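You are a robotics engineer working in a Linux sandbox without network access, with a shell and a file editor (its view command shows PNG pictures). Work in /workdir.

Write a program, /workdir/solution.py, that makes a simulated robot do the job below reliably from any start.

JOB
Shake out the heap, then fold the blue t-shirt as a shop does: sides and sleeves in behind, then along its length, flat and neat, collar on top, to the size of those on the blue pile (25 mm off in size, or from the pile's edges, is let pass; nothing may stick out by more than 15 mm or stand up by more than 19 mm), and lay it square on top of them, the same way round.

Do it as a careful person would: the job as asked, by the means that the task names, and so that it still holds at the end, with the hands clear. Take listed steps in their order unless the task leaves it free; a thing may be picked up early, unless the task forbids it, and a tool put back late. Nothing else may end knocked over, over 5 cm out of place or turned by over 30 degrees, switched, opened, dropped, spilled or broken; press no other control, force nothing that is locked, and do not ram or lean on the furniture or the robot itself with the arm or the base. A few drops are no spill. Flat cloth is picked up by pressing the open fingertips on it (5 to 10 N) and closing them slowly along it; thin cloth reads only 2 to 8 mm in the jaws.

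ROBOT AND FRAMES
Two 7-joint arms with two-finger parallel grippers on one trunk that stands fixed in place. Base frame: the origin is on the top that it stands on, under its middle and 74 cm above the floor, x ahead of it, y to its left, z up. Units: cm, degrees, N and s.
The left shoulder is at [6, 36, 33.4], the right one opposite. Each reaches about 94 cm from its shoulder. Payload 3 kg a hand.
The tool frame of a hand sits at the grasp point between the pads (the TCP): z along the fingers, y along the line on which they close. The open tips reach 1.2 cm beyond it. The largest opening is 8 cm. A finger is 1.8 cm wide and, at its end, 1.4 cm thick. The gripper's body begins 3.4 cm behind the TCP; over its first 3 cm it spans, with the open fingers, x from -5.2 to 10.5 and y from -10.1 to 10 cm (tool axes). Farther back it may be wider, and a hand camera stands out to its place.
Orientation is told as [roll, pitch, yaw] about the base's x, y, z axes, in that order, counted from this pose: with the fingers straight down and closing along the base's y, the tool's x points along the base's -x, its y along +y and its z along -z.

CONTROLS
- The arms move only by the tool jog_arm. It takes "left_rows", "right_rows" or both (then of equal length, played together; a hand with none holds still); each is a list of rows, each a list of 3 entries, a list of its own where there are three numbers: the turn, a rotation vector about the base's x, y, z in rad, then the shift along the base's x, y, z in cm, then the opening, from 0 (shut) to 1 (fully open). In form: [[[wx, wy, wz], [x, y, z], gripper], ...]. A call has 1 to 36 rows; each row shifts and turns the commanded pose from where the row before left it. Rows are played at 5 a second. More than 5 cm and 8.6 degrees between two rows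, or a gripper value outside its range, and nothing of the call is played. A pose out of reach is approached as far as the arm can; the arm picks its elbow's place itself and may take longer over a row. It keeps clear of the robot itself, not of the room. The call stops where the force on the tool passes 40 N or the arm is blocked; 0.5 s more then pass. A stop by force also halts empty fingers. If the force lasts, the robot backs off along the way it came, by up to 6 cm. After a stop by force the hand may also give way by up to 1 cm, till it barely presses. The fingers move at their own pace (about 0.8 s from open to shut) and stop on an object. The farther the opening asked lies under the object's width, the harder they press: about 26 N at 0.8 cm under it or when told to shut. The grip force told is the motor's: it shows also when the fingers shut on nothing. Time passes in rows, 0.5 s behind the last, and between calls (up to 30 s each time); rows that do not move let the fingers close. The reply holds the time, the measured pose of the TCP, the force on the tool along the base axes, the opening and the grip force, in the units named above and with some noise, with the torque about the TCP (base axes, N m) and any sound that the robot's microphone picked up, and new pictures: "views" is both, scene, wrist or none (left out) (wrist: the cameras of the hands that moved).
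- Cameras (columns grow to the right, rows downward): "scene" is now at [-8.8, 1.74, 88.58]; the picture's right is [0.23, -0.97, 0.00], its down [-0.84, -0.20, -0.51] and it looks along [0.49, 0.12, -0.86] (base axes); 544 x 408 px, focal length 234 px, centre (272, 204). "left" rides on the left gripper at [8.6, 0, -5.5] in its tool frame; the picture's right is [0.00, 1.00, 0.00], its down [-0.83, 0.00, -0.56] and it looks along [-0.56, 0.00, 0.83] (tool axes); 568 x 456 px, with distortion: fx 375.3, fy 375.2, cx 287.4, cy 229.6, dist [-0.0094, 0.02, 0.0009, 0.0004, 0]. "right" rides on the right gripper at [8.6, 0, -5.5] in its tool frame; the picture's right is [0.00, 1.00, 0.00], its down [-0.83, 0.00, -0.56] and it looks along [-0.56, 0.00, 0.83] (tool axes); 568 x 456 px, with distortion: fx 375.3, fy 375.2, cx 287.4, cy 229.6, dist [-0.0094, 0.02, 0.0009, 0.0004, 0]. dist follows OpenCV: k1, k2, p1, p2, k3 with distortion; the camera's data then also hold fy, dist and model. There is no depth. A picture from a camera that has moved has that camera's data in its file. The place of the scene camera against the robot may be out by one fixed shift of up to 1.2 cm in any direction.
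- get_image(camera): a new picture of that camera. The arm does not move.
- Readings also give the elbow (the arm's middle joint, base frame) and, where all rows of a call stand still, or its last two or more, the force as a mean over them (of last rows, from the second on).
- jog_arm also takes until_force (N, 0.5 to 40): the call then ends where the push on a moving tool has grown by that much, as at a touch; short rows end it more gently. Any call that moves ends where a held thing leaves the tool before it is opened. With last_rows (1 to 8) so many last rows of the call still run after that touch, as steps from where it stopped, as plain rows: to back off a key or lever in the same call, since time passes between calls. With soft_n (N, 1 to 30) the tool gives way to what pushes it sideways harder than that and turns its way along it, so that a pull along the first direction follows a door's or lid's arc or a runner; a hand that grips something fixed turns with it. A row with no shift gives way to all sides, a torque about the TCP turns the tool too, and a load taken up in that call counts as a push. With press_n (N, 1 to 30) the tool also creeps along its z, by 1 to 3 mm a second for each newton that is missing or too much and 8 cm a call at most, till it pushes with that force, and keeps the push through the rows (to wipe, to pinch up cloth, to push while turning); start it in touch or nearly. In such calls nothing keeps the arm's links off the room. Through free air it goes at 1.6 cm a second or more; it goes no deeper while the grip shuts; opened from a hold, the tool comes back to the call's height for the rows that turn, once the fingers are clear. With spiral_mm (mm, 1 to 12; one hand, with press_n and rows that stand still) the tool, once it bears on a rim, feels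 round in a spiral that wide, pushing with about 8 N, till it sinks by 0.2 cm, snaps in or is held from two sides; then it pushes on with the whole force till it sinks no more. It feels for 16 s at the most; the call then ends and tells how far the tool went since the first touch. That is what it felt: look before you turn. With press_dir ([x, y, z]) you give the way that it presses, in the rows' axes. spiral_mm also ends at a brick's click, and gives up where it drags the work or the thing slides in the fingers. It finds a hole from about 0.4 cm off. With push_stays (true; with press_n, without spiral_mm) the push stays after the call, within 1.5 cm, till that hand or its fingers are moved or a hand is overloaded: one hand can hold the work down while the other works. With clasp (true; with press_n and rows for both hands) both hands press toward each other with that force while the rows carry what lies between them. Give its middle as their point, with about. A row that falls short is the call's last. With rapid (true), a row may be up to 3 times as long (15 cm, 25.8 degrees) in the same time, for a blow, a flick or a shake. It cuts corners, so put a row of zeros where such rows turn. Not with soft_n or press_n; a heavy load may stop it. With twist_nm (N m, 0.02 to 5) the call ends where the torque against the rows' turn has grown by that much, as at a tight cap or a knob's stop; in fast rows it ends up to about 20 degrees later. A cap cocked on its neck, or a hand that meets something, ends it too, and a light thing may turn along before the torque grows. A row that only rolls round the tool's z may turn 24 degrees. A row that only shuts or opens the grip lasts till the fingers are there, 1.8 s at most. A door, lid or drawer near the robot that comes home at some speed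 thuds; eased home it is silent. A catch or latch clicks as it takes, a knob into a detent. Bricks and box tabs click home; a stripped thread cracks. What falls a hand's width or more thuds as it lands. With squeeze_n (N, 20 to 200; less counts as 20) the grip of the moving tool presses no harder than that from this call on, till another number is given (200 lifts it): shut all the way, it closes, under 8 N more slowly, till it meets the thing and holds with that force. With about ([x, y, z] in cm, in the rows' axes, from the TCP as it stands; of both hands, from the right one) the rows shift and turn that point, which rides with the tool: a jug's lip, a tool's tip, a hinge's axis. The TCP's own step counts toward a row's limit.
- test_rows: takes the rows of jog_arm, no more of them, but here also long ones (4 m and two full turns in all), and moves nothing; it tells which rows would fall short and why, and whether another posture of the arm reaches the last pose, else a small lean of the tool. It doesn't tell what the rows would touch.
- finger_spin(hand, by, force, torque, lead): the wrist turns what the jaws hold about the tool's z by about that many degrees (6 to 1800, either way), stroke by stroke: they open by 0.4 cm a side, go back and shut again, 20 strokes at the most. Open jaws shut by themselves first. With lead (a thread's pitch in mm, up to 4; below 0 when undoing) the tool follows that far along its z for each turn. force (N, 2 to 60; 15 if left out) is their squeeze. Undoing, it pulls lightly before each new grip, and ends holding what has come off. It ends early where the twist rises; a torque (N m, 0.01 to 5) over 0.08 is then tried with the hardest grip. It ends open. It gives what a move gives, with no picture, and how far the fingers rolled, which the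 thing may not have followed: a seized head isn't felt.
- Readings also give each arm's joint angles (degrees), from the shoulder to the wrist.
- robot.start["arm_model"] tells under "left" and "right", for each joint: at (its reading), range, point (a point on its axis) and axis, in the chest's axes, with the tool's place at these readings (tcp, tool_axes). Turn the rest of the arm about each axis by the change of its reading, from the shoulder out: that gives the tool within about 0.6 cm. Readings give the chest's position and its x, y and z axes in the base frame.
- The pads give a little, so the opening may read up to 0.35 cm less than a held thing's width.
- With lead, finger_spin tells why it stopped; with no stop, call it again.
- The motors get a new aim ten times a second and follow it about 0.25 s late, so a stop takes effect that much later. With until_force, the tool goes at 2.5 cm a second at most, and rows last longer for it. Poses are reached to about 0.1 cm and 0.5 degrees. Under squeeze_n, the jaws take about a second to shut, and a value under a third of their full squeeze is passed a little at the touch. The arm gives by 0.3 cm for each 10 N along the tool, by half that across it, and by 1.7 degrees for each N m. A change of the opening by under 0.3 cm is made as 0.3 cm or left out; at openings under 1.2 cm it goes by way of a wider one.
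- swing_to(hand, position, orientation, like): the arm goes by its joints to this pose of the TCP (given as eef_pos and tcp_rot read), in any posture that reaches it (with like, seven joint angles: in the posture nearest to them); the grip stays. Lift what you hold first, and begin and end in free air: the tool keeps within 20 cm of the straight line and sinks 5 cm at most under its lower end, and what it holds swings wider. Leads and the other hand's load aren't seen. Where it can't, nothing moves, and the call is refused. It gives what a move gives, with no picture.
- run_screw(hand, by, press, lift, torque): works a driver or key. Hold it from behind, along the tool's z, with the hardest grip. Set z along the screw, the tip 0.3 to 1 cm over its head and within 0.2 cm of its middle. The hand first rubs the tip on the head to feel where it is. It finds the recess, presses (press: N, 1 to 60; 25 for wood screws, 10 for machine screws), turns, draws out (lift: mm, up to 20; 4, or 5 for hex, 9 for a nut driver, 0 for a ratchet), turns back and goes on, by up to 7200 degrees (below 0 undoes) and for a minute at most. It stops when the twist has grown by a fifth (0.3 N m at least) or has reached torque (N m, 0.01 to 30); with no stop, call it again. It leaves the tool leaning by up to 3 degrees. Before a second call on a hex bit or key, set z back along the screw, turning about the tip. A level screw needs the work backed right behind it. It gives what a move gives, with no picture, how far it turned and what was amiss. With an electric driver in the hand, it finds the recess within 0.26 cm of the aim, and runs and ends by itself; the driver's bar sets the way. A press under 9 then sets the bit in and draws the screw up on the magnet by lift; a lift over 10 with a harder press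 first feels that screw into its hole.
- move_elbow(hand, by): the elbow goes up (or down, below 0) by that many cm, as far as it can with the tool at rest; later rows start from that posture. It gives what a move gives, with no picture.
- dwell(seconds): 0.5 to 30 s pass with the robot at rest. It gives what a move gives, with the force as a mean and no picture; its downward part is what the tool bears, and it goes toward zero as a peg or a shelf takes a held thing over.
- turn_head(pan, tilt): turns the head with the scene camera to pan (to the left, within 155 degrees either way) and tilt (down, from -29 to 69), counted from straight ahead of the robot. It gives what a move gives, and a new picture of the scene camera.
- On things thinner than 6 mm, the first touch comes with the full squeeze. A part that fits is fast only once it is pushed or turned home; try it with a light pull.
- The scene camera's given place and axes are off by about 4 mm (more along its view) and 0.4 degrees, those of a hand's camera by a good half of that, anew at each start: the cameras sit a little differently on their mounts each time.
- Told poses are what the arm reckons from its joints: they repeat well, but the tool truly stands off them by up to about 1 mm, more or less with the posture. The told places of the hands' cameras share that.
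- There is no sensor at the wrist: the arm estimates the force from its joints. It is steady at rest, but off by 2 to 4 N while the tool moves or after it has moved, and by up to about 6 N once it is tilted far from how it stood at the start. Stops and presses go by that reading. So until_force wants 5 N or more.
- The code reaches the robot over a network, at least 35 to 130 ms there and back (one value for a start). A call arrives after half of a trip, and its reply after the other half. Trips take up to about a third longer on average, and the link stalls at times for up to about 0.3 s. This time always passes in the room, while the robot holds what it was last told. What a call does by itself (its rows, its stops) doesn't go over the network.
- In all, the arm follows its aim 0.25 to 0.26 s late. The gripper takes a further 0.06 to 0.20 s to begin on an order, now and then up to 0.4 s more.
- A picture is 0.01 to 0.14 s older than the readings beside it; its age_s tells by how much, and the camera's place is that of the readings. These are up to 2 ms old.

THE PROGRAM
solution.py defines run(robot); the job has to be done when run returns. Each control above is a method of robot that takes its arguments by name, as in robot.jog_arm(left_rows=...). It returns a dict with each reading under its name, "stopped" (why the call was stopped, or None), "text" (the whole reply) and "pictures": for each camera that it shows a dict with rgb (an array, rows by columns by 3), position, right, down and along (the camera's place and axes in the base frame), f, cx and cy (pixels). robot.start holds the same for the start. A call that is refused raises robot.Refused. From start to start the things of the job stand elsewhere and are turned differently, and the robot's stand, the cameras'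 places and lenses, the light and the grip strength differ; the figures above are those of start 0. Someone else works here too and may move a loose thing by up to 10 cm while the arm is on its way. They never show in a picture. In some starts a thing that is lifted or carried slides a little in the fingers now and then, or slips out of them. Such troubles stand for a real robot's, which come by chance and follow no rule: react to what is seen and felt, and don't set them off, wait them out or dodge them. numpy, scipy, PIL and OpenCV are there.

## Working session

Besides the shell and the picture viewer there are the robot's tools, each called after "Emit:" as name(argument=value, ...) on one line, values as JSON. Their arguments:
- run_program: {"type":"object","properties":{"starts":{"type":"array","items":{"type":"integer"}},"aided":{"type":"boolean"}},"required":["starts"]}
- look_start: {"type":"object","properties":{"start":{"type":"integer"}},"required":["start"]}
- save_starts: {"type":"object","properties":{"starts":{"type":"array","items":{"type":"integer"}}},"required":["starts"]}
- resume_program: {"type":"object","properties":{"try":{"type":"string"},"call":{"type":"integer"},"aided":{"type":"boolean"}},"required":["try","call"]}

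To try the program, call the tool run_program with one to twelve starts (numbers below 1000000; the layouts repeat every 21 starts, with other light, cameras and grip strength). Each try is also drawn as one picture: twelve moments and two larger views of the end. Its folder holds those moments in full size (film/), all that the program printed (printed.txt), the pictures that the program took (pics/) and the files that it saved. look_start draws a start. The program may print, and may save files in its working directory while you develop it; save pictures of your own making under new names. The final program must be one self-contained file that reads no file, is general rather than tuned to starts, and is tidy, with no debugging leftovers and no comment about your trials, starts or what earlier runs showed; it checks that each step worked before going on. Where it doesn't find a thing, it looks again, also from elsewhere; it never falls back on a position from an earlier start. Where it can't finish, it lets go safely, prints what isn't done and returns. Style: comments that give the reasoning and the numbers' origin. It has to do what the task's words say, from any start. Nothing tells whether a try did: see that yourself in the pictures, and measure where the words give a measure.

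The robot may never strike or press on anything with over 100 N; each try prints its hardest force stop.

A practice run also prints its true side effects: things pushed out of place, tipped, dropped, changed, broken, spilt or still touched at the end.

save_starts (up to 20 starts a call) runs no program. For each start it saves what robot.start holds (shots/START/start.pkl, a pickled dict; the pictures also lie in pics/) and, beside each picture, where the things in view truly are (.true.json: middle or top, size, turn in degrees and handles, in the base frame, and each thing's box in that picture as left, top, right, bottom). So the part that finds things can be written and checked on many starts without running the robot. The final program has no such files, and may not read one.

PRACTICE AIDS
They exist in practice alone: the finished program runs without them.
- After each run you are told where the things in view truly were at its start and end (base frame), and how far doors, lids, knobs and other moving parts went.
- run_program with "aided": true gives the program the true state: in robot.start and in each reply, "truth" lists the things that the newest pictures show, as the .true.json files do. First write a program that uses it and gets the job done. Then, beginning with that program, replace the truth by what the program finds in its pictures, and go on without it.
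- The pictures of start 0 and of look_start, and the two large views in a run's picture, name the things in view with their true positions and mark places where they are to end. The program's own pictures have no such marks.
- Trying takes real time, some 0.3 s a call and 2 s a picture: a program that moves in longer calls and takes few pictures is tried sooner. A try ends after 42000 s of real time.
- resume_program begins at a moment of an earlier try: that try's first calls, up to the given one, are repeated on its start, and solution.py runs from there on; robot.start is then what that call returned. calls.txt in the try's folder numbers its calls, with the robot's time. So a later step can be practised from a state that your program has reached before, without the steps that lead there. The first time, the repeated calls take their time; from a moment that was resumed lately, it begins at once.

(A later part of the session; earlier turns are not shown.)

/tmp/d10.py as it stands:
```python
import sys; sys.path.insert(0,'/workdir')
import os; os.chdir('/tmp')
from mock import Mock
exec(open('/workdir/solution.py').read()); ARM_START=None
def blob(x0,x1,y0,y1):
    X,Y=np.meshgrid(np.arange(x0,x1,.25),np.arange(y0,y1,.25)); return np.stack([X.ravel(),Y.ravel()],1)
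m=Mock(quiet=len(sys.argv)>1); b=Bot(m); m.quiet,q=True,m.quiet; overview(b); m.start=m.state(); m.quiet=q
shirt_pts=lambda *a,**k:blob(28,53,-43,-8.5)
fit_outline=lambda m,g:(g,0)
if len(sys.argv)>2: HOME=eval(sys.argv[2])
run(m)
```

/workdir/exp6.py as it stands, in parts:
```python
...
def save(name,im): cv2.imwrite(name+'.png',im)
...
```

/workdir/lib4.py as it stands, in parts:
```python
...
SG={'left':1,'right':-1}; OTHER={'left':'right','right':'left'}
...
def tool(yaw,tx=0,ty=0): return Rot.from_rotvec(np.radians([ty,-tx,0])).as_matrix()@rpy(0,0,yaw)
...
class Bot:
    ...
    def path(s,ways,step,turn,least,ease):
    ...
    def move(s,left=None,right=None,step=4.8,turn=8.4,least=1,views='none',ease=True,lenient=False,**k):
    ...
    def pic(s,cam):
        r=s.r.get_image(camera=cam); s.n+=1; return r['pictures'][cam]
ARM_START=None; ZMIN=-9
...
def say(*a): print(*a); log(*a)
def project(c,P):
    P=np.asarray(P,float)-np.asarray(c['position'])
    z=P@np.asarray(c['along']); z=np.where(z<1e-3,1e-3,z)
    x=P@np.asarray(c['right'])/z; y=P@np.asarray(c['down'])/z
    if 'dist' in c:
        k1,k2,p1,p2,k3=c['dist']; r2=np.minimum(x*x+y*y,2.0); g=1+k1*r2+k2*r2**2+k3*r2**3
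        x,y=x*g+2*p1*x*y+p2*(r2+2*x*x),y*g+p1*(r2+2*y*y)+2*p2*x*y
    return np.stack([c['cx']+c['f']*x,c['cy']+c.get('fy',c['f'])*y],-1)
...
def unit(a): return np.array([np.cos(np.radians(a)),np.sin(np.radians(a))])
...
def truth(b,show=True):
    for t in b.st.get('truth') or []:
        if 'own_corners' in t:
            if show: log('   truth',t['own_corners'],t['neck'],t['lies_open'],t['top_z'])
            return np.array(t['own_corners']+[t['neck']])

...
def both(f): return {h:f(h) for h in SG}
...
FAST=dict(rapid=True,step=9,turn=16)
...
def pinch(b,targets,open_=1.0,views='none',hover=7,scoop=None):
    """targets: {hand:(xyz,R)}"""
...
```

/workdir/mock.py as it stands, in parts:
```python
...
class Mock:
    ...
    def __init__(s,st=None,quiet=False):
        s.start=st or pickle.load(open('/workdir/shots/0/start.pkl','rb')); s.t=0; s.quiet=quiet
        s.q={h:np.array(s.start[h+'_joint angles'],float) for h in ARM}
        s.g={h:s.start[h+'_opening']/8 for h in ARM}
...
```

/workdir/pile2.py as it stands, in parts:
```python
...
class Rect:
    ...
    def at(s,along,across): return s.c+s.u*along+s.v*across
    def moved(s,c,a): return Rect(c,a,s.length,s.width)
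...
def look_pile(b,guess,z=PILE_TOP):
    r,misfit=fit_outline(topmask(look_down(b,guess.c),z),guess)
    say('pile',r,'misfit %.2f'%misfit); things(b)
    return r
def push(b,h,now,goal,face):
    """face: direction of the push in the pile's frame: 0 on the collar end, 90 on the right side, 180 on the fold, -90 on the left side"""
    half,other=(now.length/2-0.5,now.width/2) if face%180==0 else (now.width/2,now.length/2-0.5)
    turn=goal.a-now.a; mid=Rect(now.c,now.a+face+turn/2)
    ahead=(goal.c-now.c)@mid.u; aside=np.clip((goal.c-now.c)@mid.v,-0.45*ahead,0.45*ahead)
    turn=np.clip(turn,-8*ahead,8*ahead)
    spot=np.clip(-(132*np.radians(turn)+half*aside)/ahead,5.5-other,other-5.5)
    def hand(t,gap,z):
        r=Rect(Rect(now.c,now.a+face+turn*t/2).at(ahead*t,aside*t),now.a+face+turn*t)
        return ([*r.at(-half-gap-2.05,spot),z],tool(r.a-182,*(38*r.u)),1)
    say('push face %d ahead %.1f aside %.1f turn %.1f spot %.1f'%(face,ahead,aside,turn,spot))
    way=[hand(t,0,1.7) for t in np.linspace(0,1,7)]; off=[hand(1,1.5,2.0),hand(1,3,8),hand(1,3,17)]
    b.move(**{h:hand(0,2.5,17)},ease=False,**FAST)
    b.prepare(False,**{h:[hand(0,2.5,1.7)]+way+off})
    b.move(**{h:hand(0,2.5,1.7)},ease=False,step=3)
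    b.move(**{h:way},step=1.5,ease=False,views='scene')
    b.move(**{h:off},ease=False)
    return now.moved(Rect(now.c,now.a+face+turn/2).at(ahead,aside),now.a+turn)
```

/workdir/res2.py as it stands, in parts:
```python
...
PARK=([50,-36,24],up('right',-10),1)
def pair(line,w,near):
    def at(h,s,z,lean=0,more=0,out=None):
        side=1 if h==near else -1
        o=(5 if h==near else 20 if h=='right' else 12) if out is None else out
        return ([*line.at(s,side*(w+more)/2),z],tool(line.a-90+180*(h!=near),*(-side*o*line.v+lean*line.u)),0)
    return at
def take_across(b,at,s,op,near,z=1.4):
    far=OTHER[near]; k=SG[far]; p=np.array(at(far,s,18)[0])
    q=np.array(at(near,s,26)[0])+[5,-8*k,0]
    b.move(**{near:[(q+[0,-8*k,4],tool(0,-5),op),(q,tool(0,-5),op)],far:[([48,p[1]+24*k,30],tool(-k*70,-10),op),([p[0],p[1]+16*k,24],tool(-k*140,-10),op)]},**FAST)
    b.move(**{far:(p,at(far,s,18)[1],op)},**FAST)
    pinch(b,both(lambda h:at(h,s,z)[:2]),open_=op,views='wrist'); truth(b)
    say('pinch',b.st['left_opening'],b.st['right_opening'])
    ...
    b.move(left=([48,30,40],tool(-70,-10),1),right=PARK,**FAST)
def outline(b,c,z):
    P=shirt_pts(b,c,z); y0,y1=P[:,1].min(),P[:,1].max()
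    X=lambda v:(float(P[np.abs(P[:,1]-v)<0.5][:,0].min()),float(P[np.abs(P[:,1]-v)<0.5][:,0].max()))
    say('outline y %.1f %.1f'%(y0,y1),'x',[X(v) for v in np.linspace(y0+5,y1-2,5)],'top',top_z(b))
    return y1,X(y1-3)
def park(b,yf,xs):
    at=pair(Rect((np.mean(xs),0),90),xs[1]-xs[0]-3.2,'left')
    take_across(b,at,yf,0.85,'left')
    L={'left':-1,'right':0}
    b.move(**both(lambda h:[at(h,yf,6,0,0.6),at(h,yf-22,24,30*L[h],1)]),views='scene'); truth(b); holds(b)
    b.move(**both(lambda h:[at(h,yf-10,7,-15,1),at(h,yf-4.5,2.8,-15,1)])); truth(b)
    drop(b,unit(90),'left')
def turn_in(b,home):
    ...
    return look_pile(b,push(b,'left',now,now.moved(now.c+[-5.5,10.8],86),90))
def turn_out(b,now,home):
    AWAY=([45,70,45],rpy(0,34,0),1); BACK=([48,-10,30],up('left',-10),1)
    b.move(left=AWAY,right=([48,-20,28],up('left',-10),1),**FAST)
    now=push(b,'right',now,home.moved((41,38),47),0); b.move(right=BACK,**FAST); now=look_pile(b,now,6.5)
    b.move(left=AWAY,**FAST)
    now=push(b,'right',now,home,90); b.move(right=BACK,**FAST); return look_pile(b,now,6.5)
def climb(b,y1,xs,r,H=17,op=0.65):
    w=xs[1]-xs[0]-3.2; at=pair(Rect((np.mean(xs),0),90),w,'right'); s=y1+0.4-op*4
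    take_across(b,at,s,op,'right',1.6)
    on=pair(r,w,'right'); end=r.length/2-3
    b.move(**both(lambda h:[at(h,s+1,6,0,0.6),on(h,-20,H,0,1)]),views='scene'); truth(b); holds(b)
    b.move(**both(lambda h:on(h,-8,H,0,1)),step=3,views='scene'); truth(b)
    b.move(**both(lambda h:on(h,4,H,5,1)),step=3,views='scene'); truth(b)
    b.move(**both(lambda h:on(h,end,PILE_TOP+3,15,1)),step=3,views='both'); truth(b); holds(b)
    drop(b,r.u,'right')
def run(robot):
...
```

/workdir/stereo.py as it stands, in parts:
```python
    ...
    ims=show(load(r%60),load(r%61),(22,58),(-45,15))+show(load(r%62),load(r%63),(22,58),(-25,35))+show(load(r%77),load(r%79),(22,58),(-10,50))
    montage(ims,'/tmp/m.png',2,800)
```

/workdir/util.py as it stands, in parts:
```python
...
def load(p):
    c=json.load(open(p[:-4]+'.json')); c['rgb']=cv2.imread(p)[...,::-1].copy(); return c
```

```bash
cd /workdir && cat util.py; cat > /tmp/y1.py <<'E'
import sys; sys.path.insert(0,'/workdir')
import os,pickle; os.chdir('/tmp')
exec(open('/workdir/lib4.py').read())
from PIL import Image
X,Y=np.meshgrid(np.arange(75,-15,-0.5),np.arange(140,-60,-0.5),indexing='ij')
out=[]
for k in range(20):
    st=pickle.load(open(f'/workdir/shots/{k}/start.pkl','rb')); c=st['pictures']['scene']
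    uv=project(c,np.stack([X,Y,0*X+2],-1)).astype(np.float32)
    im=cv2.remap(c['rgb'],uv[...,0],uv[...,1],cv2.INTER_LINEAR)
    f=im.astype(float); m=(f[...,0]+f[...,1])/2>1.7*f[...,2]+15
    m&=(X>5)&(X<58); m=ndi.binary_opening(m,iterations=2)
    print(k,(Y[m].min(),Y[m].max(),X[m].min(),X[m].max()) if m.any() else None)
    for y in (100,80,60): im[:,int((140-y)*2)]=[255,0,0]
    cv2.putText(im,str(k),(3,15),0,0.5,(255,255,255)); out.append(im)
Image.fromarray(np.vstack([np.hstack(out[i:i+4]) for i in range(0,20,4)])).save('/tmp/m.png')
E
python3 /tmp/y1.py
```

```text
import numpy as np, cv2, json, pickle
def project(c,P):
    P=np.asarray(P,float)-np.asarray(c['position'])
    z=P@np.asarray(c['along']); z=np.where(z<1e-3,1e-3,z)
    x=P@np.asarray(c['right'])/z; y=P@np.asarray(c['down'])/z
    if 'dist' in c:
        k1,k2,p1,p2,k3=c['dist']; r2=np.minimum(x*x+y*y,2.0); g=1+k1*r2+k2*r2**2+k3*r2**3
        x,y=x*g+2*p1*x*y+p2*(r2+2*x*x),y*g+p1*(r2+2*y*y)+2*p2*x*y
    return np.stack([c['cx']+c['f']*x,c['cy']+c.get('fy',c['f'])*y],-1)
def top(c,xr=(-40,70),yr=(-70,110),res=0.2,z=0,grid=True):
    xs=np.arange(xr[1],xr[0],-res); ys=np.arange(yr[1],yr[0],-res)
    X,Y=np.meshgrid(xs,ys,indexing='ij')
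    uv=project(c,np.stack([X,Y,X*0+z],-1)).astype(np.float32)
    im=cv2.remap(np.ascontiguousarray(c['rgb'][...,::-1]),uv[...,0],uv[...,1],cv2.INTER_CUBIC)
    if grid:
        ov=im.copy()
        for x in range(-100,150,10):
            r=int(round((xr[1]-x)/res)); cv2.line(ov,(0,r),(im.shape[1],r),(0,255,255),1); cv2.putText(im,str(x),(2,r-2),0,0.4,(0,0,255),1);cv2.putText(ov,str(x),(2,r-2),0,0.4,(0,0,255),1)
        for y in range(-150,150,10):
            r=int(round((yr[1]-y)/res)); cv2.line(ov,(r,0),(r,im.shape[0]),(0,255,255),1); cv2.putText(im,str(y),(r+2,12),0,0.4,(0,0,255),1);cv2.putText(ov,str(y),(r+2,12),0,0.4,(0,0,255),1)
        im=cv2.addWeighted(im,0.75,ov,0.25,0)
    return im
def load(p):
    c=json.load(open(p[:-4]+'.json')); c['rgb']=cv2.imread(p)[...,::-1].copy(); return c
0 None
1 None
2 (np.float64(102.5), np.float64(122.5), np.float64(20.0), np.float64(28.0))
3 (np.float64(104.5), np.float64(124.5), np.float64(18.0), np.float64(26.0))
4 (np.float64(106.0), np.float64(126.5), np.float64(18.5), np.float64(26.5))
5 (np.float64(105.5), np.float64(125.5), np.float64(18.5), np.float64(26.5))
6 (np.float64(113.0), np.float64(124.5), np.float64(19.0), np.float64(23.5))
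7 (np.float64(108.5), np.float64(113.5), np.float64(20.5), np.float64(24.0))
8 (np.float64(106.5), np.float64(111.5), np.float64(20.5), np.float64(24.0))
9 None
10 (np.float64(104.5), np.float64(124.5), np.float64(18.0), np.float64(25.5))
11 (np.float64(121.5), np.float64(125.0), np.float64(19.0), np.float64(23.5))
12 None
13 (np.float64(104.0), np.float64(123.5), np.float64(18.0), np.float64(25.5))
14 (np.float64(106.5), np.float64(113.0), np.float64(21.0), np.float64(26.5))
15 None
16 None
17 (np.float64(104.5), np.float64(122.5), np.float64(18.0), np.float64(26.5))
18 None
19 None
```

View /tmp/m.png

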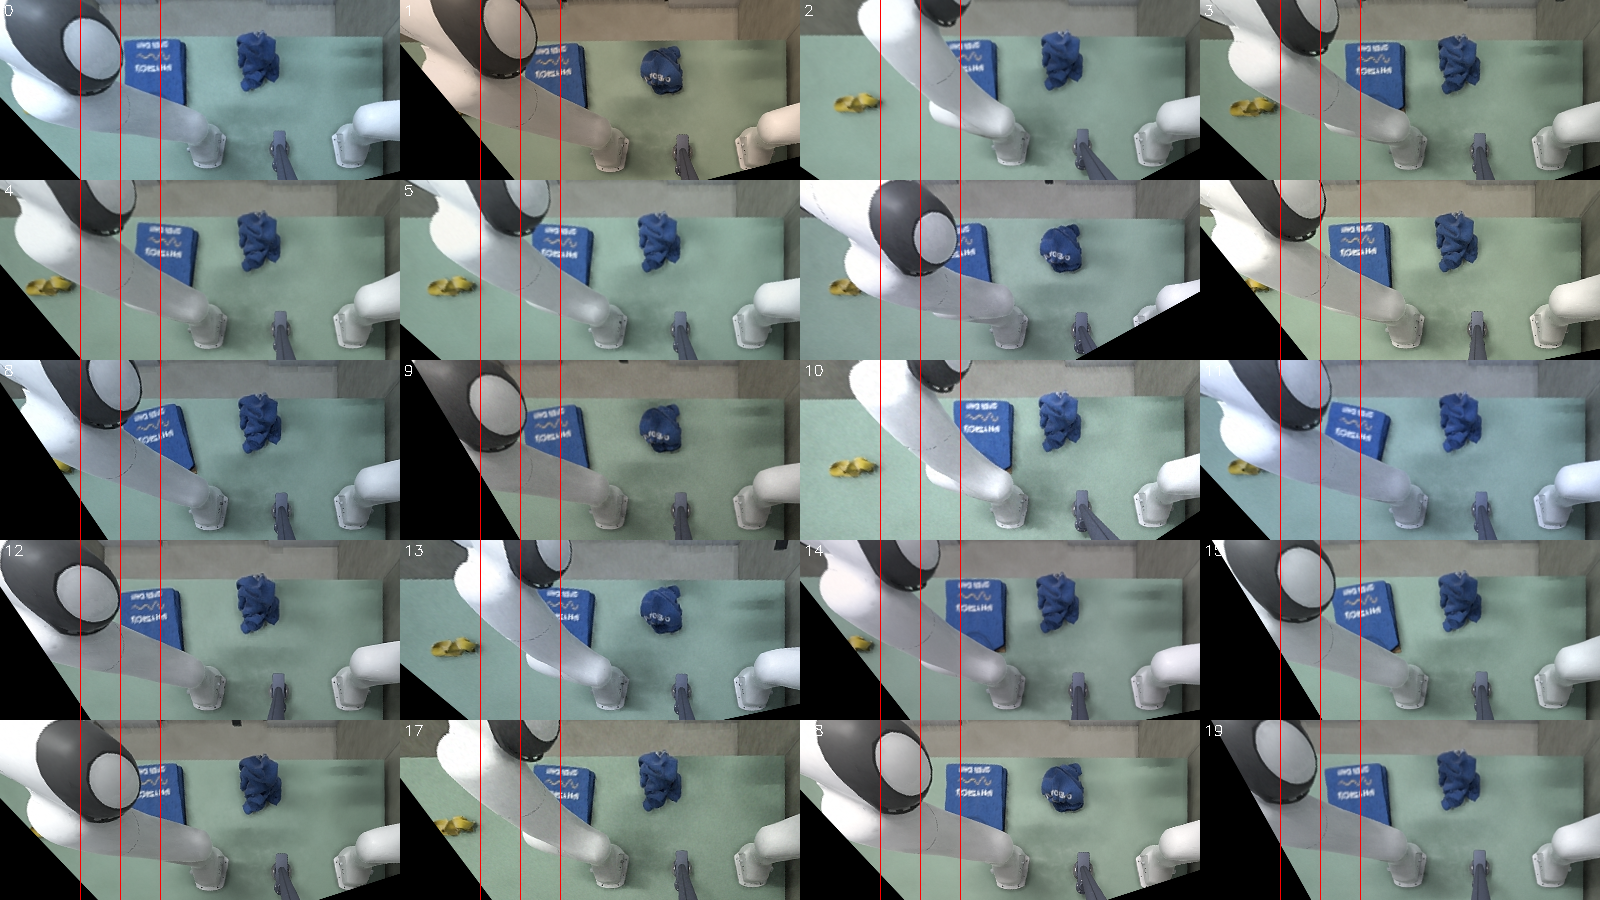

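```bash
cd /workdir && python3 - <<'E'
s=open('res2.py').read()
i=s.index('def turn_out'); j=s.index('def climb')
s=s[:i]+'''def turn_out(b,now,home):
    now=look_pile(b,push(b,'left',now,home.moved((home.c[0]+7,min(home.c[1]+12,66)),now.a-12),0),6.5)
    now=look_pile(b,push(b,'left',now,home.moved((home.c[0],min(home.c[1],now.c[1]-11)),home.a),180),6.5)
    if (home.c-now.c)@now.v>2: now=look_pile(b,push(b,'left',now,home,90),6.5)
'''+s[j:]
s=s.replace("tool(line.a-90+180*(h!=near),","tool(line.a-90+180*(h=='right' or h!=near),")
i=s.index('def take_across'); j=s.index('def outline')
s=s[:i]+'''def take_across(b,at,s,op,z=1.4):
    b.move(**both(lambda h:(np.array(at(h,s,24)[0])+[0,SG[h]*14,0],at(h,s,24)[1],op)),**FAST)
    b.move(**both(lambda h:(*at(h,s,16)[:2],op)),**FAST)
    pinch(b,both(lambda h:at(h,s,z)[:2]),open_=op,views='wrist'); truth(b)
    say('pinch',b.st['left_opening'],b.st['right_opening'])
def drop(b,u,op=0.5):
    P=both(b.pos); R=both(b.rot); u=np.r_[u,0]
    b.move(**both(lambda h:[(None,None,op),(None,None,op),(P[h]+u*1+[0,0,4],R[h],op),(P[h]+u*1+[0,0,12],R[h],op)]),ease=False)
    b.move(**both(lambda h:(P[h]+[0,SG[h]*14,20],R[h],1)),**FAST)
    b.move(left=([48,30,40],tool(-30,-10),1),right=PARK,**FAST)
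'''+s[j:]
s=s.replace("0.85,'left')","0.85)").replace("unit(90),'left')","unit(90))").replace("op,'right',1.6)","op,1.6)").replace("r.u,'right')","r.u)")
open('res2.py','w').write(s)
E
cat lib4.py armstart.py exp8.py pile2.py res2.py > solution.py && python3 /tmp/d10.py | cut -c1-170; for H in "((35.1,48.5),-1)" "((32.4,62.6),-12)" "((32,59.5),14.5)" "((35.1,60),1)"; do echo $H; python3 /tmp/d10.py q "$H" | grep -v "^outline\|^pinch\|\[\]" | cut -c1-170; done
```

```text
   t=3 left [30.  6. 24.] q [ 31 -25  24 158   9  42  46] min x -1 min y 8 q4 158 
   t=3 right [ 51. -22.  24.] q [  18    4   -2  125    6   70 -167] min x 11 min y -36 q4 136 
   t=5 left [30. -8. 16.] q [ 26   9  36 139 -18  33  76] min x 6 min y 1 q4 150 
   t=5 right [51. -8. 16.] q [  25   20    4  117    9   61 -156] min x 19 min y -31 q4 122 
   t=6 left [30. -8.  8.] q [ 31  21  28 138 -34  25  89] min x 20 min y 1 q4 138 
   t=6 right [51. -8.  9.] q [  25   28    4  117   10   53 -158] min x 26 min y -26 q4 117 
   t=7 left [30. -8.  2.] q [ 38  32  19 133 -46  19  98] min x 21 min y 1 q4 136 
   t=7 right [51. -8.  2.] q [  26   37    4  115   10   46 -159] min x 27 min y -25 q4 117 
   t=8 left [30. -8.  2.] q [ 38  32  19 133 -46  19  98] min x 23 min y 1 q4 133 
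   t=8 right [51. -8.  2.] q [  26   37    4  115   10   46 -159] min x 29 min y -24 q4 115 
pinch 0.4 0.4
   t=9 left [ 29. -30.  24.] q [ 33  27  37 114 -28  16  88] min x 20 min y -12 q4 137 
   t=9 right [ 51. -30.  24.] q [  12    3   -5  127    3   70 -175] min x 16 min y -35 q4 128 
   t=11 left [ 29. -12.   3.] q [ 48  33   8 133 -49   0 103] min x 20 min y -10 q4 133 
   t=11 right [ 51. -12.   3.] q [  27   36    2  113   -5   55 -147] min x 18 min y -34 q4 128 
   t=13 left [ 29. -11.  15.] q [ 17  15  42 142 -27  13  83] min x 18 min y 1 q4 142 
   t=13 right [ 51. -11.  15.] q [  27   23    3  113   -4   69 -148] min x 24 min y -27 q4 114 
   t=14 left [29.  2. 23.] q [ 11 -27  50 158  47  32  21] min x -4 min y 6 q4 158 
   t=14 right [ 51. -26.  23.] q [  19    7   -3  124   -9   73 -160] min x 17 min y -33 q4 124 
   swing left [ 56 -19   0 162  11  23  47]
   t=17 left [48. 30. 40.] q [ 44 -21 -32 126  -8  82 -13] min x 1 min y 17 q4 160 
   t=17 right [ 50. -36.  24.] q [ 12  -6 -11 138  -1  58 -89] min x 11 min y -37 q4 138 
   t=19 left [ 49. -12.  45.] q [ 55  23 -19  72  30  97  33] min x 8 min y -2 q4 120 
outline y -43.0 -8.8 x [(28.0, 52.75), (28.0, 52.75), (28.0, 52.75), (28.0, 52.75), (28.0, 52.75)] top []
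push face -90 ahead 38.3 aside 5.7 turn 3.3 spot -2.2
   t=20 left [32. 70. 17.] q [  61  -26 -120  127    0   72   35] min x -3 min y 6 q4 154 
   swing left [-66  13   6 126  18  75  19]
   t=24 left [32. 70.  2.] q [-65  33   6 124  19  57  15] min x 14 min y 51 q4 127 
   t=26 left [39. 30.  2.] q [-47  28  45 155  74  19  14] min x 17 min y 35 q4 156 
   t=33 left [39. 33. 17.] q [-53 -20  46 162  65  60  34] min x 7 min y 28 q4 162 
   swing left [ -2 -15  -6 164  54  47  42]
   t=36 left [52. 14. 45.] q [ 12  13  10  83  11 116  24] min x 4 min y 18 q4 160 
pile Rect(43.0 14.0 a=5.0 35.3x27.6) misfit 0.00
     []
push face 90 ahead 11.5 aside -3.8 turn 81.0 spot -11.6
   t=38 left [56. -3. 17.] q [ 32  47  19  74 -35  95 -30] min x 21 min y -10 q4 90 
   t=40 left [56. -3.  2.] q [ 34  61  17  71 -38  84 -25] min x 29 min y -10 q4 75 
   t=42 left [54. 35.  2.] q [ -5  41   7 108  -6  70   0] min x 31 min y -9 q4 108 
   t=49 left [57. 35. 17.] q [ -5  29   8 102  -4  88  -1] min x 28 min y 35 q4 104 
   t=51 left [46. 25. 45.] q [ -2  -3  13 103   7 114  12] min x 12 min y 27 q4 108 
pile Rect(37.5 24.8 a=86.0 35.3x27.6) misfit 0.00
     []
   swing right [-11  -6  11 138   1  58 -91]
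   t=53 left [51.  3. 24.] q [   9   14   26  114    1   63 -145] min x 12 min y 8 q4 115 
   t=53 right [ 30. -25.  24.] q [  14  -34   13  162    5   70 -159] min x -5 min y -37 q4 162 
   t=56 left [ 51. -11.  16.] q [  22   37   26   95   -8   60 -131] min x 24 min y -4 q4 106 
   t=56 right [ 30. -11.  16.] q [  20  -16   31  163    8   36 -137] min x -1 min y -35 q4 163 
   t=57 left [ 51. -11.   9.] q [  23   43   24   95  -10   54 -130] min x 30 min y -4 q4 95 
   t=57 right [ 30. -11.   9.] q [  16    2   30  163    4   19 -137] min x 13 min y -30 q4 163 
   t=58 left [ 51. -11.   2.] q [  25   51   22   93  -13   48 -130] min x 30 min y -4 q4 94 
   t=58 right [ 30. -11.   2.] q [  28   19   11  160  -24    4 -117] min x 17 min y -29 q4 163 
   t=59 left [ 51. -11.   2.] q [  25   51   22   93  -13   48 -130] min x 31 min y -4 q4 93 
   t=59 right [ 30. -11.   2.] q [  28   19   11  160  -24    4 -117] min x 21 min y -26 q4 160 
pinch 0.4 0.4
   t=60 left [47.  4. 17.] q [   6   16   30  125   -2   52 -146] min x 21 min y -3 q4 125 
   t=60 right [25.  6. 17.] q [  45    0   21  146   -9   32 -102] min x 9 min y -29 q4 162 
   t=62 left [48. 16. 17.] q [  -3    7   27  135    1   50 -161] min x 17 min y 11 q4 135 
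   t=62 right [26. 18. 17.] q [ 50  17  21 123 -17  41 -93] min x 11 min y -27 q4 142 
   t=64 left [49. 28. 17.] q [  -9    3   21  140   -6   50 -168] min x 16 min y 21 q4 140 
   t=64 right [26. 30. 17.] q [ 56  34  20  99 -21  45 -90] min x 15 min y -20 q4 119 
   t=65 left [50. 39.  8.] q [ -12   17   11  140  -31   39 -158] min x 17 min y 30 q4 141 
   t=65 right [27. 40.  8.] q [ 63  57  16  75 -25  35 -88] min x 18 min y -13 q4 95 
   t=67 left [50. 40. 20.] q [ -14    0   14  140  -19   54 -170] min x 14 min y 36 q4 140 
   t=67 right [27. 41. 20.] q [ 61  48  19  73 -22  47 -90] min x 17 min y -9 q4 75 
   t=68 left [50. 53. 28.] q [ -21   -6    6  134  -20   61 -188] min x 11 min y 36 q4 138 
   t=68 right [27. 26. 28.] q [ 47  16  26 112 -13  38 -96] min x 14 min y -22 q4 112 
   t=69 left [48. 30. 40.] q [-25 -20  28 126  10  83 -31] min x 4 min y 30 q4 134 
   t=69 right [ 50. -36.  24.] q [  3  -6  -3 138   0  58 -90] min x 5 min y -36 q4 147 
   t=72 left [46. 18. 43.] q [-23   0  42 102  11 110  20] min x 7 min y 21 q4 118 
   t=73 left [46. 32. 43.] q [-31  -6  34 107   4 111   2] min x 12 min y 26 q4 107 
outline y -43.0 -8.8 x [(28.0, 52.75), (28.0, 52.75), (28.0, 52.75), (28.0, 52.75), (28.0, 52.75)] top []
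     []
push face 0 ahead 39.3 aside 2.3 turn -12.0 spot -0.3
   t=74 left [36.  3. 17.] q [  1  26  58 123 -40  84 -13] min x 6 min y -3 q4 133 
   swing left [ 57  14  -1 125 -23  74 -27]
   t=78 left [36.  3.  2.] q [ 57  34  -2 123 -26  58 -20] min x 15 min y -3 q4 126 
   t=80 left [37. 45.  2.] q [  36   25  -41  156 -108   21   -2] min x 19 min y -2 q4 159 
   t=87 left [36. 42. 17.] q [ 40 -31 -43 172 -80  58 -46] min x 1 min y 29 q4 172 
   t=88 left [51. 64. 45.] q [ 23  27 -64  80   2 114 -44] min x -2 min y 36 q4 159 
pile Rect(42.1 63.9 a=74.0 35.3x27.6) misfit 0.00
     []
push face 180 ahead 12.9 aside 5.2 turn -72.3 spot 6.0
   swing left [-21  16  -5  79 -15 115 -29]
   t=92 left [54. 83. 17.] q [-45  64 -12  40  25 111  20] min x 22 min y 44 q4 81 
   t=94 left [54. 83.  2.] q [-48  84  -6  26  20 105  21] min x 27 min y 60 q4 42 
   t=96 left [54. 46.  2.] q [ -5  43  -6 105  -1  71 -10] min x 29 min y 39 q4 105 
   t=102 left [57. 47. 17.] q [ -4  31  -7  99  -2  89 -10] min x 29 min y 39 q4 101 
   t=104 left [44. 52. 45.] q [ -6  -5 -11 105 -11 112 -18] min x 11 min y 38 q4 108 
pile Rect(35.1 51.9 a=1.7 35.3x27.6) misfit 0.00
     []
   t=105 left [44. 45. 43.] q [ -3  -8  -7 111  -6 110  -9] min x 10 min y 37 q4 111 
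   t=106 left [44. 59. 43.] q [ -9  -1 -15 104 -14 108 -25] min x 11 min y 38 q4 108 
outline y -43.0 -8.8 x [(28.0, 52.75), (28.0, 52.75), (28.0, 52.75), (28.0, 52.75), (28.0, 52.75)] top []
     []
((35.1,48.5),-1)
push face -90 ahead 34.8 aside 6.7 turn 6.0 spot -3.1
pile Rect(43.0 14.0 a=5.0 35.3x27.6) misfit 0.00
push face 90 ahead 11.5 aside -3.8 turn 81.0 spot -11.6
pile Rect(37.5 24.8 a=86.0 35.3x27.6) misfit 0.00
push face 0 ahead 36.0 aside 1.7 turn -12.0 spot -0.0
pile Rect(42.1 60.5 a=74.0 35.3x27.6) misfit 0.00
push face 180 ahead 12.8 aside 5.5 turn -75.0 spot 6.2
pile Rect(35.1 48.5 a=-1.0 35.3x27.6) misfit 0.00
((32.4,62.6),-12)
push face -90 ahead 47.9 aside 13.5 turn 17.0 spot -4.7
pile Rect(43.0 14.0 a=5.0 35.3x27.6) misfit 0.00
push face 90 ahead 11.5 aside -3.8 turn 81.0 spot -11.6
pile Rect(37.5 24.8 a=86.0 35.3x27.6) misfit 0.00
push face 0 ahead 40.9 aside 5.3 turn -12.0 spot -1.5
   t=89 left [35. 44. 17.] q [ 37 -36 -45 174 -83  60 -48] min x -2 min y 30 q4 174 SHORT 0.5 
pile Rect(39.4 66.0 a=74.0 35.3x27.6) misfit 0.00
push face 180 ahead 11.7 aside 5.2 turn -86.0 spot 8.3
   t=98 left [53. 85.  2.] q [-54  87  15  21   1 106  24] min x 26 min y 61 q4 32 SHORT 0.8 
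FAILED no room for the arm
((32,59.5),14.5)
push face -90 ahead 46.7 aside 3.1 turn -9.5 spot -0.5
pile Rect(43.0 14.0 a=5.0 35.3x27.6) misfit 0.00
push face 90 ahead 11.5 aside -3.8 turn 81.0 spot -11.6
pile Rect(37.5 24.8 a=86.0 35.3x27.6) misfit 0.00
push face 0 ahead 40.8 aside 5.7 turn -12.0 spot -1.7
   t=89 left [35. 44. 17.] q [ 36 -36 -44 174 -83  60 -48] min x -2 min y 30 q4 174 SHORT 0.9 
pile Rect(39.0 66.0 a=74.0 35.3x27.6) misfit 0.00
push face 180 ahead 12.7 aside 3.0 turn -59.5 spot 6.8
pile Rect(32.0 55.0 a=14.5 35.3x27.6) misfit 0.00
push face 90 ahead 4.4 aside -1.1 turn 0.0 spot 3.6
pile Rect(32.0 59.5 a=14.5 35.3x27.6) misfit 0.00
((35.1,60),1)
push face -90 ahead 46.4 aside 5.5 turn 4.0 spot -1.8
pile Rect(43.0 14.0 a=5.0 35.3x27.6) misfit 0.00
push face 90 ahead 11.5 aside -3.8 turn 81.0 spot -11.6
pile Rect(37.5 24.8 a=86.0 35.3x27.6) misfit 0.00
push face 0 ahead 41.4 aside 2.6 turn -12.0 spot -0.4
pile Rect(42.1 66.0 a=74.0 35.3x27.6) misfit 0.00
push face 180 ahead 12.2 aside 4.5 turn -73.0 spot 7.5
FAILED no room for the arm
```

```bash
cd /workdir && sed -i 's/min(home.c\[1\]+12,66)/min(home.c[1]+12,60)/' res2.py && python3 - <<'E'
s=open('pile2.py').read()
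s=s.replace("off=[hand(1,1.5,2.0),hand(1,3,8),hand(1,3,17)]","off=[hand(1,1.5,2.0),hand(1,3,9),hand(1,3,17)]\n    off[2][0][0]=max(off[2][0][0],43)")
open('pile2.py','w').write(s)
E
cat lib4.py armstart.py exp8.py pile2.py res2.py > solution.py; for H in "((35.1,51.9),1.7)" "((35.1,48.5),-1)" "((32.4,62.6),-12)" "((32,59.5),14.5)" "((35.1,60),1)"; do echo $H; python3 /tmp/d10.py q "$H" | grep -v "^outline\|^pinch\|\[\]\|^pile" | cut -c1-170; done
```

```text
((35.1,51.9),1.7)
push face -90 ahead 38.3 aside 5.7 turn 3.3 spot -2.2
push face 90 ahead 11.5 aside -3.8 turn 81.0 spot -11.6
push face 0 ahead 35.5 aside 1.6 turn -12.0 spot 0.0
push face 180 ahead 12.3 aside 4.4 turn -72.3 spot 7.4
push face 90 ahead 2.9 aside -0.1 turn -0.0 spot 0.4
((35.1,48.5),-1)
push face -90 ahead 34.8 aside 6.7 turn 6.0 spot -3.1
push face 90 ahead 11.5 aside -3.8 turn 81.0 spot -11.6
push face 0 ahead 35.5 aside 1.6 turn -12.0 spot 0.0
push face 180 ahead 12.5 aside 5.1 turn -75.0 spot 6.9
((32.4,62.6),-12)
push face -90 ahead 47.9 aside 13.5 turn 17.0 spot -4.7
push face 90 ahead 11.5 aside -3.8 turn 81.0 spot -11.6
push face 0 ahead 35.0 aside 4.2 turn -12.0 spot -1.3
push face 180 ahead 11.7 aside 5.2 turn -86.0 spot 8.3
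push face 90 ahead 12.9 aside 2.4 turn 0.0 spot -2.6
   t=117 left [43. 44. 17.] q [ 20 -11 -22 160 -69  44 -48] min x 8 min y 35 q4 174 SHORT 0.7 
((32,59.5),14.5)
push face -90 ahead 46.7 aside 3.1 turn -9.5 spot -0.5
push face 90 ahead 11.5 aside -3.8 turn 81.0 spot -11.6
push face 0 ahead 34.9 aside 4.6 turn -12.0 spot -1.5
push face 180 ahead 12.7 aside 3.0 turn -59.5 spot 6.8
push face 90 ahead 10.2 aside -2.6 turn 0.0 spot 3.6
((35.1,60),1)
push face -90 ahead 46.4 aside 5.5 turn 4.0 spot -1.8
push face 90 ahead 11.5 aside -3.8 turn 81.0 spot -11.6
push face 0 ahead 35.5 aside 1.6 turn -12.0 spot 0.0
push face 180 ahead 12.2 aside 4.5 turn -73.0 spot 7.5
push face 90 ahead 11.0 aside -0.2 turn 0.0 spot 0.2
```

Emit:
resume_program(try="014_start3", call=42, aided=true)

```text
start 3: the program ran to its end; ended at 211 s after 47 calls; force stops 0; side effects: shirt board was pushed out of place; open day tee is still touched; picture: runs/016_start3/film.png
truly, at the start (base frame, cm): blue t-shirt middle [43.8, 10.8, 4.4], its own corners (two of the hem, then the upper outer ends) [[42.9, 20.2, 0.4], [45.6, 9.8, 0.2], [31.2, 18.9, 1.2], [49.7, 17.7, 0.1]], the middle of its top edge [40.6, -0.1, 0.5], 12% lying open
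truly, at the end (base frame, cm): blue t-shirt middle [40.6, 56.5, 5.8], its own corners (two of the hem, then the upper outer ends) [[31.2, 43.5, 5.2], [30.0, 46.9, 6.1], [41.4, 47.5, 5.7], [29.2, 59.0, 6.0]], the middle of its top edge [31.8, 43.6, 5.8], 25% lying open; shirt board middle [45.1, 57.2, 0.4], turned 128.0 degrees; folded blue t-shirt middle [43.2, 59.4, 3.7], turned 142.0 degrees; folded blue t-shirt middle [44.0, 59.4, 1.7], turned 139.0 degrees
pinch 0.63 0.67
outline y -41.2 -10.0 x [(29.0, 51.5), (27.25, 53.25), (26.5, 53.0), (27.0, 52.75), (27.25, 52.75)] top [6.1]
push face -90 ahead 38.3 aside 5.7 turn 3.3 spot -2.2
pile Rect(42.8 14.7 a=6.2 35.3x27.6) misfit 0.25
     [('folde', [42.9, 14.8, 3.7], 97.0), ('folde', [42.6, 13.7, 1.7], 94.0)]
push face 90 ahead 11.5 aside -4.0 turn 79.8 spot -11.3
pile Rect(32.4 32.5 a=64.3 35.3x27.6) misfit 0.17
     [('folde', [32.7, 32.7, 3.7], 155.0)]
pinch 0.89 0.85
outline y 10.2 53.2 x [(25.5, 38.0), (13.75, 42.75), (18.25, 47.5), (22.75, 51.0), (26.75, 35.25)] top [8.3]
     [('folde', [32.7, 32.7, 3.7], 155.0), ('folde', [33.8, 32.5, 1.7], 153.0), ('shirt', [35.3, 31.5, 0.4], 141.0)]
push face 0 ahead 28.5 aside 6.2 turn -12.0 spot -2.8
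FAILED no room for the arm
```

```bash
cd /workdir && cat lg; ls runs/016_start3 runs/016_start3/pics | tr '\n' ' '; ./lg 016_start3 230
```

```text
#!/bin/bash
grep -v "   q " runs/$1/log.txt | sed -E 's/ E \[[^]]*\]//g; s/, /,/g' | cut -c1-${2:-200}
runs/016_start3: calls.txt film film.png log.txt pics printed.txt solution.py  runs/016_start3/pics: 060_left.json 060_left.png 060_right.json 060_right.png 060_scene.json 060_scene.png 066_left.json 066_left.png 066_right.json 066_right.png 067_left.json 067_left.png 067_right.json 067_right.png 068_scene.json 068_scene.png 074_left.json 074_left.png 079_scene.json 079_scene.png 081_left.json 081_left.png 086_scene.json 086_scene.png 088_left.json 088_left.png 094_left.json 094_left.png 094_right.json 094_right.png 095_left.json 095_left.png 095_right.json 095_right.png 097_scene.json 097_scene.png 098_scene.json 098_scene.png 099_scene.json 099_scene.png 101_left.json 101_left.png 101_right.json 101_right.png 101_scene.json 101_scene.png 107_left.json 107_left.png 109_left.json 109_left.png 112_scene.json 112_scene.png 1 jog_arm t=106.1 real=1 L [29.52,6.26,24.06] [0,-5,0] 6.77 F [-0.7,-1.6,-1.6] R [50.88,-21.76,24.03] [0,-20,180] 6.81 F [0.3,0.5,-0.5] 
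2 jog_arm t=107.4 real=1 L [29.65,-7.71,15.96] [0,-5,0] 6.77 F [-0.6,-0.5,-1.1] R [50.85,-7.75,15.97] [0,-20,-180] 6.81 F [0.3,1.7,-0.3] 
   posture left 1 -> 1.30 of 1 wound [ 14  10  47 139 -23  33  80] [ 61   7   1 140  -9  31  70]
3 swing_to t=109.5 real=1 L [29.6,-7.74,15.95] [0,-6,0] 6.77 F [-0.3,-0.5,-3.9] R [50.86,-7.76,15.98] [0,-20,-180] 6.81 F [0.3,1.8,-0.3] 
4 jog_arm t=111.1 real=1 L [29.68,-7.72,8.47] [0,-5,0] 6.77 F [-0.4,-1.4,0.5] R [50.92,-7.55,8.61] [0,-20,-180] 6.81 F [-0.2,1.8,0.1] 
5 jog_arm t=112.4 real=6 L [29.62,-7.76,1.69] [0,-5,0] 6.77 F [-3.7,0.7,3.2] R [51.0,-7.69,1.95] [0,-20,-180] 6.81 F [-0.3,2.0,7.5] 
6 jog_arm t=115.0 real=29 L [29.6,-7.78,1.69] [0,-6,0] 0.63 F [0.6,-0.7,4.8] R [51.03,-7.67,1.93] [0,-20,-180] 0.67 F [-0.1,1.5,7.8] 
   truth [[41.9,22.1,0.2],[38.7,21.9,0.2],[48.7,-25.3,0.1],[31.5,-26.9,1.0]] [44.1,-35.7,0.2] 0.44 3.7
pinch 0.63 0.67
7 jog_arm t=117.2 real=28 L [29.11,-29.63,23.77] [-29,-4,1] 0.63 F [0.4,1.8,-3.3] R [51.26,-29.84,23.65] [0,-20,180] 0.63 F [-0.3,1.1,-0.2] 
   truth [[40.1,-17.7,0.2],[37.5,-18.3,0.2],[46.2,-27.4,2.1],[30.4,-32.0,3.0]] [44.1,-36.5,0.2] 0.16 25.0
8 jog_arm t=119.4 real=27 L [29.06,-12.18,2.87] [-16,-5,0] 0.63 F [0.3,-3.1,-0.3] R [51.4,-12.12,2.93] [16,-20,177] 0.63 F [-1.7,-0.8,1.5] 
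   truth [[40.0,-15.3,0.2],[37.3,-15.9,0.2],[46.1,-26.4,0.1],[30.6,-30.2,0.6]] [44.3,-36.8,0.3] 0.21 6.0
9 jog_arm t=121.5 real=21 L [29.15,-11.16,14.81] [-15,-5,1] 4.03 F [-0.7,0.7,-4.1] R [51.36,-11.15,14.86] [16,-20,177] 4.03 F [-0.4,-1.4,0.4] 
10 jog_arm t=123.3 real=1 L [29.08,1.87,22.87] [-16,-5,0] 7.99 F [1.0,-0.4,-1.8] R [51.46,-26.11,22.99] [16,-20,177] 7.99 F [-0.8,1.2,0.3] 
11 jog_arm t=125.1 real=1 L [47.87,30.04,40.02] [-6,8,-31] 7.99 F [-2.3,-0.2,-0.9] R [50.02,-35.99,23.94] [10,0,90] 7.99 F [0.0,1.3,1.7] 
12 jog_arm t=126.8 real=2 L [49.08,-12.11,45.08] [-14,21,-6] 7.99 F [-0.1,-1.2,-2.0] R [50.0,-36.02,23.96] [10,0,90] 7.99 F [-0.4,0.5,-0.5] 
outline y -41.2 -10.0 x [(29.0,51.5),(27.25,53.25),(26.5,53.0),(27.0,52.75),(27.25,52.75)] top [6.1]
   truth [[40.0,-15.3,0.2],[37.3,-15.9,0.2],[46.1,-26.4,0.1],[30.5,-30.3,0.5]] [44.3,-36.9,0.3] 0.22 6.1
push face -90 ahead 38.3 aside 5.7 turn 3.3 spot -2.2
13 jog_arm t=129.6 real=2 L [32.28,70.27,16.94] [-2,38,89] 7.99 F [0.0,-0.9,-3.6] R [50.02,-36.0,23.92] [10,0,90] 7.99 F [-1.2,0.4,1.4] 
   posture left 22 -> 22.30 of 22 wound [-10  22 -53 125  34  82   7] [-61  14   1 126  20  75  18]
14 swing_to t=132.0 real=1 L [32.34,70.33,17.0] [-2,39,89] 7.99 F [-0.3,0.0,-3.7] R [50.01,-35.98,23.91] [10,0,90] 7.99 F [-1.0,0.6,1.2] 
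15 jog_arm t=133.9 real=1 L [32.37,70.12,1.64] [-2,38,89] 7.99 F [-0.6,-0.9,-2.8] R [50.01,-35.98,23.92] [10,0,90] 7.99 F [-1.0,0.5,1.2] 
16 jog_arm t=140.9 real=10 L [39.28,29.68,1.77] [-1,37,93] 7.99 F [-1.4,3.1,-2.8] R [50.01,-35.99,23.92] [10,0,90] 7.99 F [-0.8,0.2,1.2] 
17 jog_arm t=142.6 real=1 L [42.98,32.55,17.02] [-2,38,92] 7.99 F [-1.6,-0.7,-4.2] R [50.01,-35.99,23.91] [10,0,90] 7.99 F [-0.5,0.7,0.9] 
18 jog_arm t=145.4 real=2 L [51.96,14.0,44.9] [0,34,0] 7.99 F [0.2,-1.4,-2.3] R [50.01,-35.99,23.91] [10,0,90] 7.99 F [-0.1,0.6,1.6] 
pile Rect(42.8 14.7 a=6.2 35.3x27.6) misfit 0.25
     [('folde',[42.9,14.8,3.7],97.0),('folde',[42.6,13.7,1.7],94.0)]
push face 90 ahead 11.5 aside -4.0 turn 79.8 spot -11.3
   posture left 7 -> 7.30 of 7 wound [-27  21  58  83   1 115  34] [ 18  13   3  83  12 116  23]
19 swing_to t=147.8 real=1 L [51.94,14.02,44.9] [0,34,0] 7.99 F [-0.6,-0.9,-2.8] R [50.01,-36.0,23.91] [10,0,90] 7.99 F [-0.4,0.6,1.6] 
20 jog_arm t=149.8 real=1 L [55.95,-2.31,17.05] [-2,38,-87] 7.99 F [-2.4,-2.2,-0.3] R [50.01,-36.01,23.92] [10,0,90] 7.99 F [-0.3,0.7,1.1] 
21 jog_arm t=151.7 real=1 L [55.88,-2.47,1.64] [-1,38,-86] 7.99 F [-1.3,-2.5,0.0] R [50.01,-35.99,23.91] [10,0,90] 7.99 F [-0.3,0.9,1.0] 
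22 jog_arm t=158.8 real=9 L [53.9,35.64,1.68] [-2,38,-7] 7.99 F [0.4,-2.7,-1.4] R [50.01,-35.99,23.91] [10,0,90] 7.99 F [-0.3,1.0,1.0] 
23 jog_arm t=161.2 real=1 L [56.94,35.39,16.9] [-1,38,-6] 7.99 F [-0.8,-1.2,-0.8] R [50.01,-35.99,23.91] [10,0,90] 7.99 F [-0.4,0.8,1.3] 
24 jog_arm t=162.7 real=1 L [46.21,25.43,45.06] [0,34,0] 7.99 F [-0.2,-0.1,-1.4] R [50.0,-35.98,23.9] [10,0,90] 7.99 F [-0.4,0.9,0.9] 
pile Rect(32.4 32.5 a=64.3 35.3x27.6) misfit 0.17
     [('folde',[32.7,32.7,3.7],155.0)]
   posture right 11 -> 12.27 of 12  [  1  -6  -1 138   0  58 -90] [-11  -6  11 138   1  58 -91]
25 swing_to t=164.1 real=1 L [46.25,25.43,45.04] [0,34,0] 7.99 F [0.1,-0.4,-1.5] R [50.01,-36.0,23.91] [10,0,90] 7.99 F [-0.1,-0.3,0.8] 
26 jog_arm t=168.0 real=2 L [51.07,1.86,24.11] [0,-12,180] 5.22 F [-0.9,-1.1,-3.1] R [28.88,-26.16,24.02] [10,-17,179] 5.22 F [-0.6,1.4,1.5] 
27 jog_arm t=169.1 real=1 L [51.13,-12.23,15.98] [0,-12,-180] 5.22 F [-2.0,0.8,-1.8] R [28.82,-12.25,15.98] [7,-2,-180] 5.22 F [1.6,0.3,1.7] 
28 jog_arm t=170.7 real=1 L [51.15,-12.26,8.76] [0,-12,180] 5.22 F [-1.7,-0.1,-1.8] R [28.85,-12.23,8.71] [3,-10,180] 5.22 F [0.3,1.8,1.3] 
29 jog_arm t=171.9 real=9 L [51.26,-12.38,2.24] [1,-12,180] 5.18 F [-2.3,2.1,6.7] R [28.94,-12.08,2.25] [1,-7,180] 5.22 F [-1.1,-1.5,15.9] 
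30 jog_arm t=177.6 real=89 L [51.37,-12.33,2.23] [1,-12,180] 0.89 F [-0.9,0.6,8.1] R [29.04,-12.07,2.2] [0,-7,180] 0.85 F [-2.5,0.9,14.5] 
   truth [[40.2,-13.9,0.2],[37.5,-14.4,0.2],[46.5,-26.2,0.1],[30.6,-28.6,0.5]] [43.8,-36.6,0.2] 0.21 5.5
pinch 0.89 0.85
31 jog_arm t=181.0 real=48 L [34.07,9.48,16.54] [0,-12,155] 0.78 F [-1.4,-0.6,-2.4] R [13.11,19.44,16.58] [0,4,154] 0.78 F [2.5,-1.3,2.2] 
   truth [[27.5,14.5,0.2],[24.8,15.2,0.2],[26.9,2.4,0.6],[11.1,8.0,0.7]] [19.5,-5.2,0.2] 0.18 18.4
32 jog_arm t=184.2 real=44 L [39.46,20.12,17.0] [0,-12,154] 0.78 F [-3.3,-2.5,-0.8] R [18.46,30.3,16.88] [0,5,154] 0.78 F [1.0,-1.6,1.9] 
   truth [[27.6,14.6,0.2],[24.8,15.2,0.2],[29.9,9.6,2.9],[14.7,16.2,3.4]] [22.2,3.1,0.2] 0.2 18.9
33 jog_arm t=185.1 real=12 L [39.84,21.0,16.97] [0,-12,154] 0.78 F [-2.5,-2.4,-1.3] R [18.59,30.44,16.99] [0,5,154] 0.78 F [0.2,-0.5,1.5] 
   truth [[27.6,14.6,0.2],[24.8,15.2,0.2],[30.2,10.0,2.9],[14.9,16.3,3.5]] [22.8,3.4,0.2] 0.2 18.9
   posture right 7 -> 7.07 of 9  [ 52  39  34  94 -31  58 -56] [ 52  39  34  94 -31  58 -56]
34 jog_arm t=186.4 real=17 L [40.18,21.65,16.7] [-1,-12,154] 0.78 F [-3.7,-1.1,-1.0] R [19.6,32.67,15.94] [-6,5,154] 0.78 F [1.8,-1.8,1.3] 
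35 jog_arm t=187.6 real=20 L [46.09,34.13,10.84] [-15,-12,156] 0.74 F [-4.5,-2.9,-2.5] R [25.55,45.17,10.25] [-31,0,152] 0.78 F [3.6,0.1,3.3] 
   truth [[24.8,14.5,5.0],[22.8,17.4,6.0],[33.8,20.8,5.7],[19.2,29.0,6.0]] [25.5,14.4,5.6] 0.23 12.5
36 jog_arm t=190.4 real=24 L [46.56,35.06,22.85] [-15,-12,156] 4.03 F [-0.9,-1.4,0.1] R [26.0,46.08,22.26] [-31,0,153] 3.96 F [3.4,0.7,1.0] 
   posture right 2 -> 2.30 of 2 wound [ 53  56  37  68 -56  41 -48] [ 65  51  17  70 -34  34 -56]
   refused it found no way there; nothing moved
37 jog_arm t=191.9 real=1 L [46.06,48.08,30.81] [-15,-12,156] 7.99 F [-0.4,-0.5,-0.9] R [25.53,31.19,30.2] [-31,0,152] 7.96 F [1.8,0.8,0.7] 
   posture right 12 -> 12.25 of 12 wound [ 28  25  50 109 -49  30 -45] [ 62  17  12 112 -23  23 -61]
38 swing_to t=193.9 real=1 L [46.05,48.09,30.81] [-15,-12,156] 7.99 F [-0.4,-0.4,-0.8] R [25.56,31.18,30.26] [-31,0,152] 7.96 F [0.9,1.2,1.0] 
39 jog_arm t=196.9 real=2 L [47.97,29.92,40.06] [-5,9,-30] 7.99 F [-1.3,-0.4,-0.6] R [49.98,-36.01,23.89] [10,0,90] 7.96 F [-1.1,0.2,2.4] 
40 jog_arm t=198.1 real=1 L [41.43,25.51,42.97] [0,34,0] 7.99 F [1.9,-0.5,-1.9] R [49.98,-36.04,23.9] [10,0,90] 7.96 F [-0.1,0.5,1.3] 
41 jog_arm t=199.2 real=2 L [41.32,39.52,43.03] [-1,34,-1] 7.99 F [-0.6,-3.1,-3.1] R [49.99,-35.99,23.88] [10,0,90] 7.96 F [-0.6,0.1,1.7] 
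   truth [[24.8,14.5,5.0],[22.8,17.4,6.0],[33.8,20.7,5.7],[19.2,29.0,6.0]] [25.4,14.5,5.6] 0.25 8.3
outline y 10.2 53.2 x [(25.5,38.0),(13.75,42.75),(18.25,47.5),(22.75,51.0),(26.75,35.25)] top [8.3]
     [('folde',[32.7,32.7,3.7],155.0),('folde',[33.8,32.5,1.7],153.0),('shirt',[35.3,31.5,0.4],141.0)]
push face 0 ahead 28.5 aside 6.2 turn -12.0 spot -2.8
42 jog_arm t=201.8 real=1 L [25.46,11.66,17.0] [-1,38,-118] 7.99 F [0.0,-0.5,-0.9] R [49.98,-36.04,23.89] [10,0,90] 7.96 F [0.4,0.0,2.6] 
   posture left 18 -> 18.17 of 24  [ 34 -10  32 156 -27  61 -34] [ 34 -10  32 156 -27  61 -34]
43 jog_arm t=203.7 real=8 L [25.63,11.73,1.74] [-1,38,-118] 7.99 F [-2.0,-1.9,0.0] R [49.99,-36.04,23.88] [10,0,90] 7.96 F [-0.1,-0.5,2.1] 
44 jog_arm t=209.6 real=86 L [32.59,43.07,1.7] [-2,38,-130] 7.99 F [-2.4,-4.8,3.0] R [49.99,-36.04,23.89] [10,0,90] 7.96 F [-0.1,-0.5,2.1] 
   posture left 1 -> 1.19 of 7  [   4   15   -9  166 -135   37    2] [   4   15   -9  166 -135   37    2]
45 jog_arm t=210.4 real=13 L [31.58,41.99,1.97] [-2,38,-130] 7.99 F [-1.7,-3.0,0.8] R [49.99,-36.04,23.88] [10,0,90] 7.96 F [-0.1,-0.5,2.1] 
   posture left 0 -> 0.30 of 6  [   6   13   -8  168 -132   38    1] [   6   13   -8  168 -132   38    1]
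46 jog_arm t=211.3 real=13 L [31.24,41.3,5.54] [-2,38,-130] 7.99 F [-2.1,-2.6,-0.6] R [50.0,-36.06,23.89] [10,0,90] 7.96 F [-0.8,1.2,0.1] 
   posture left 0 -> 0.30 of 5  [   6    2   -9  173 -126   35   -8] [   6    2   -9  173 -126   35   -8]
FAILED no room for the arm
```

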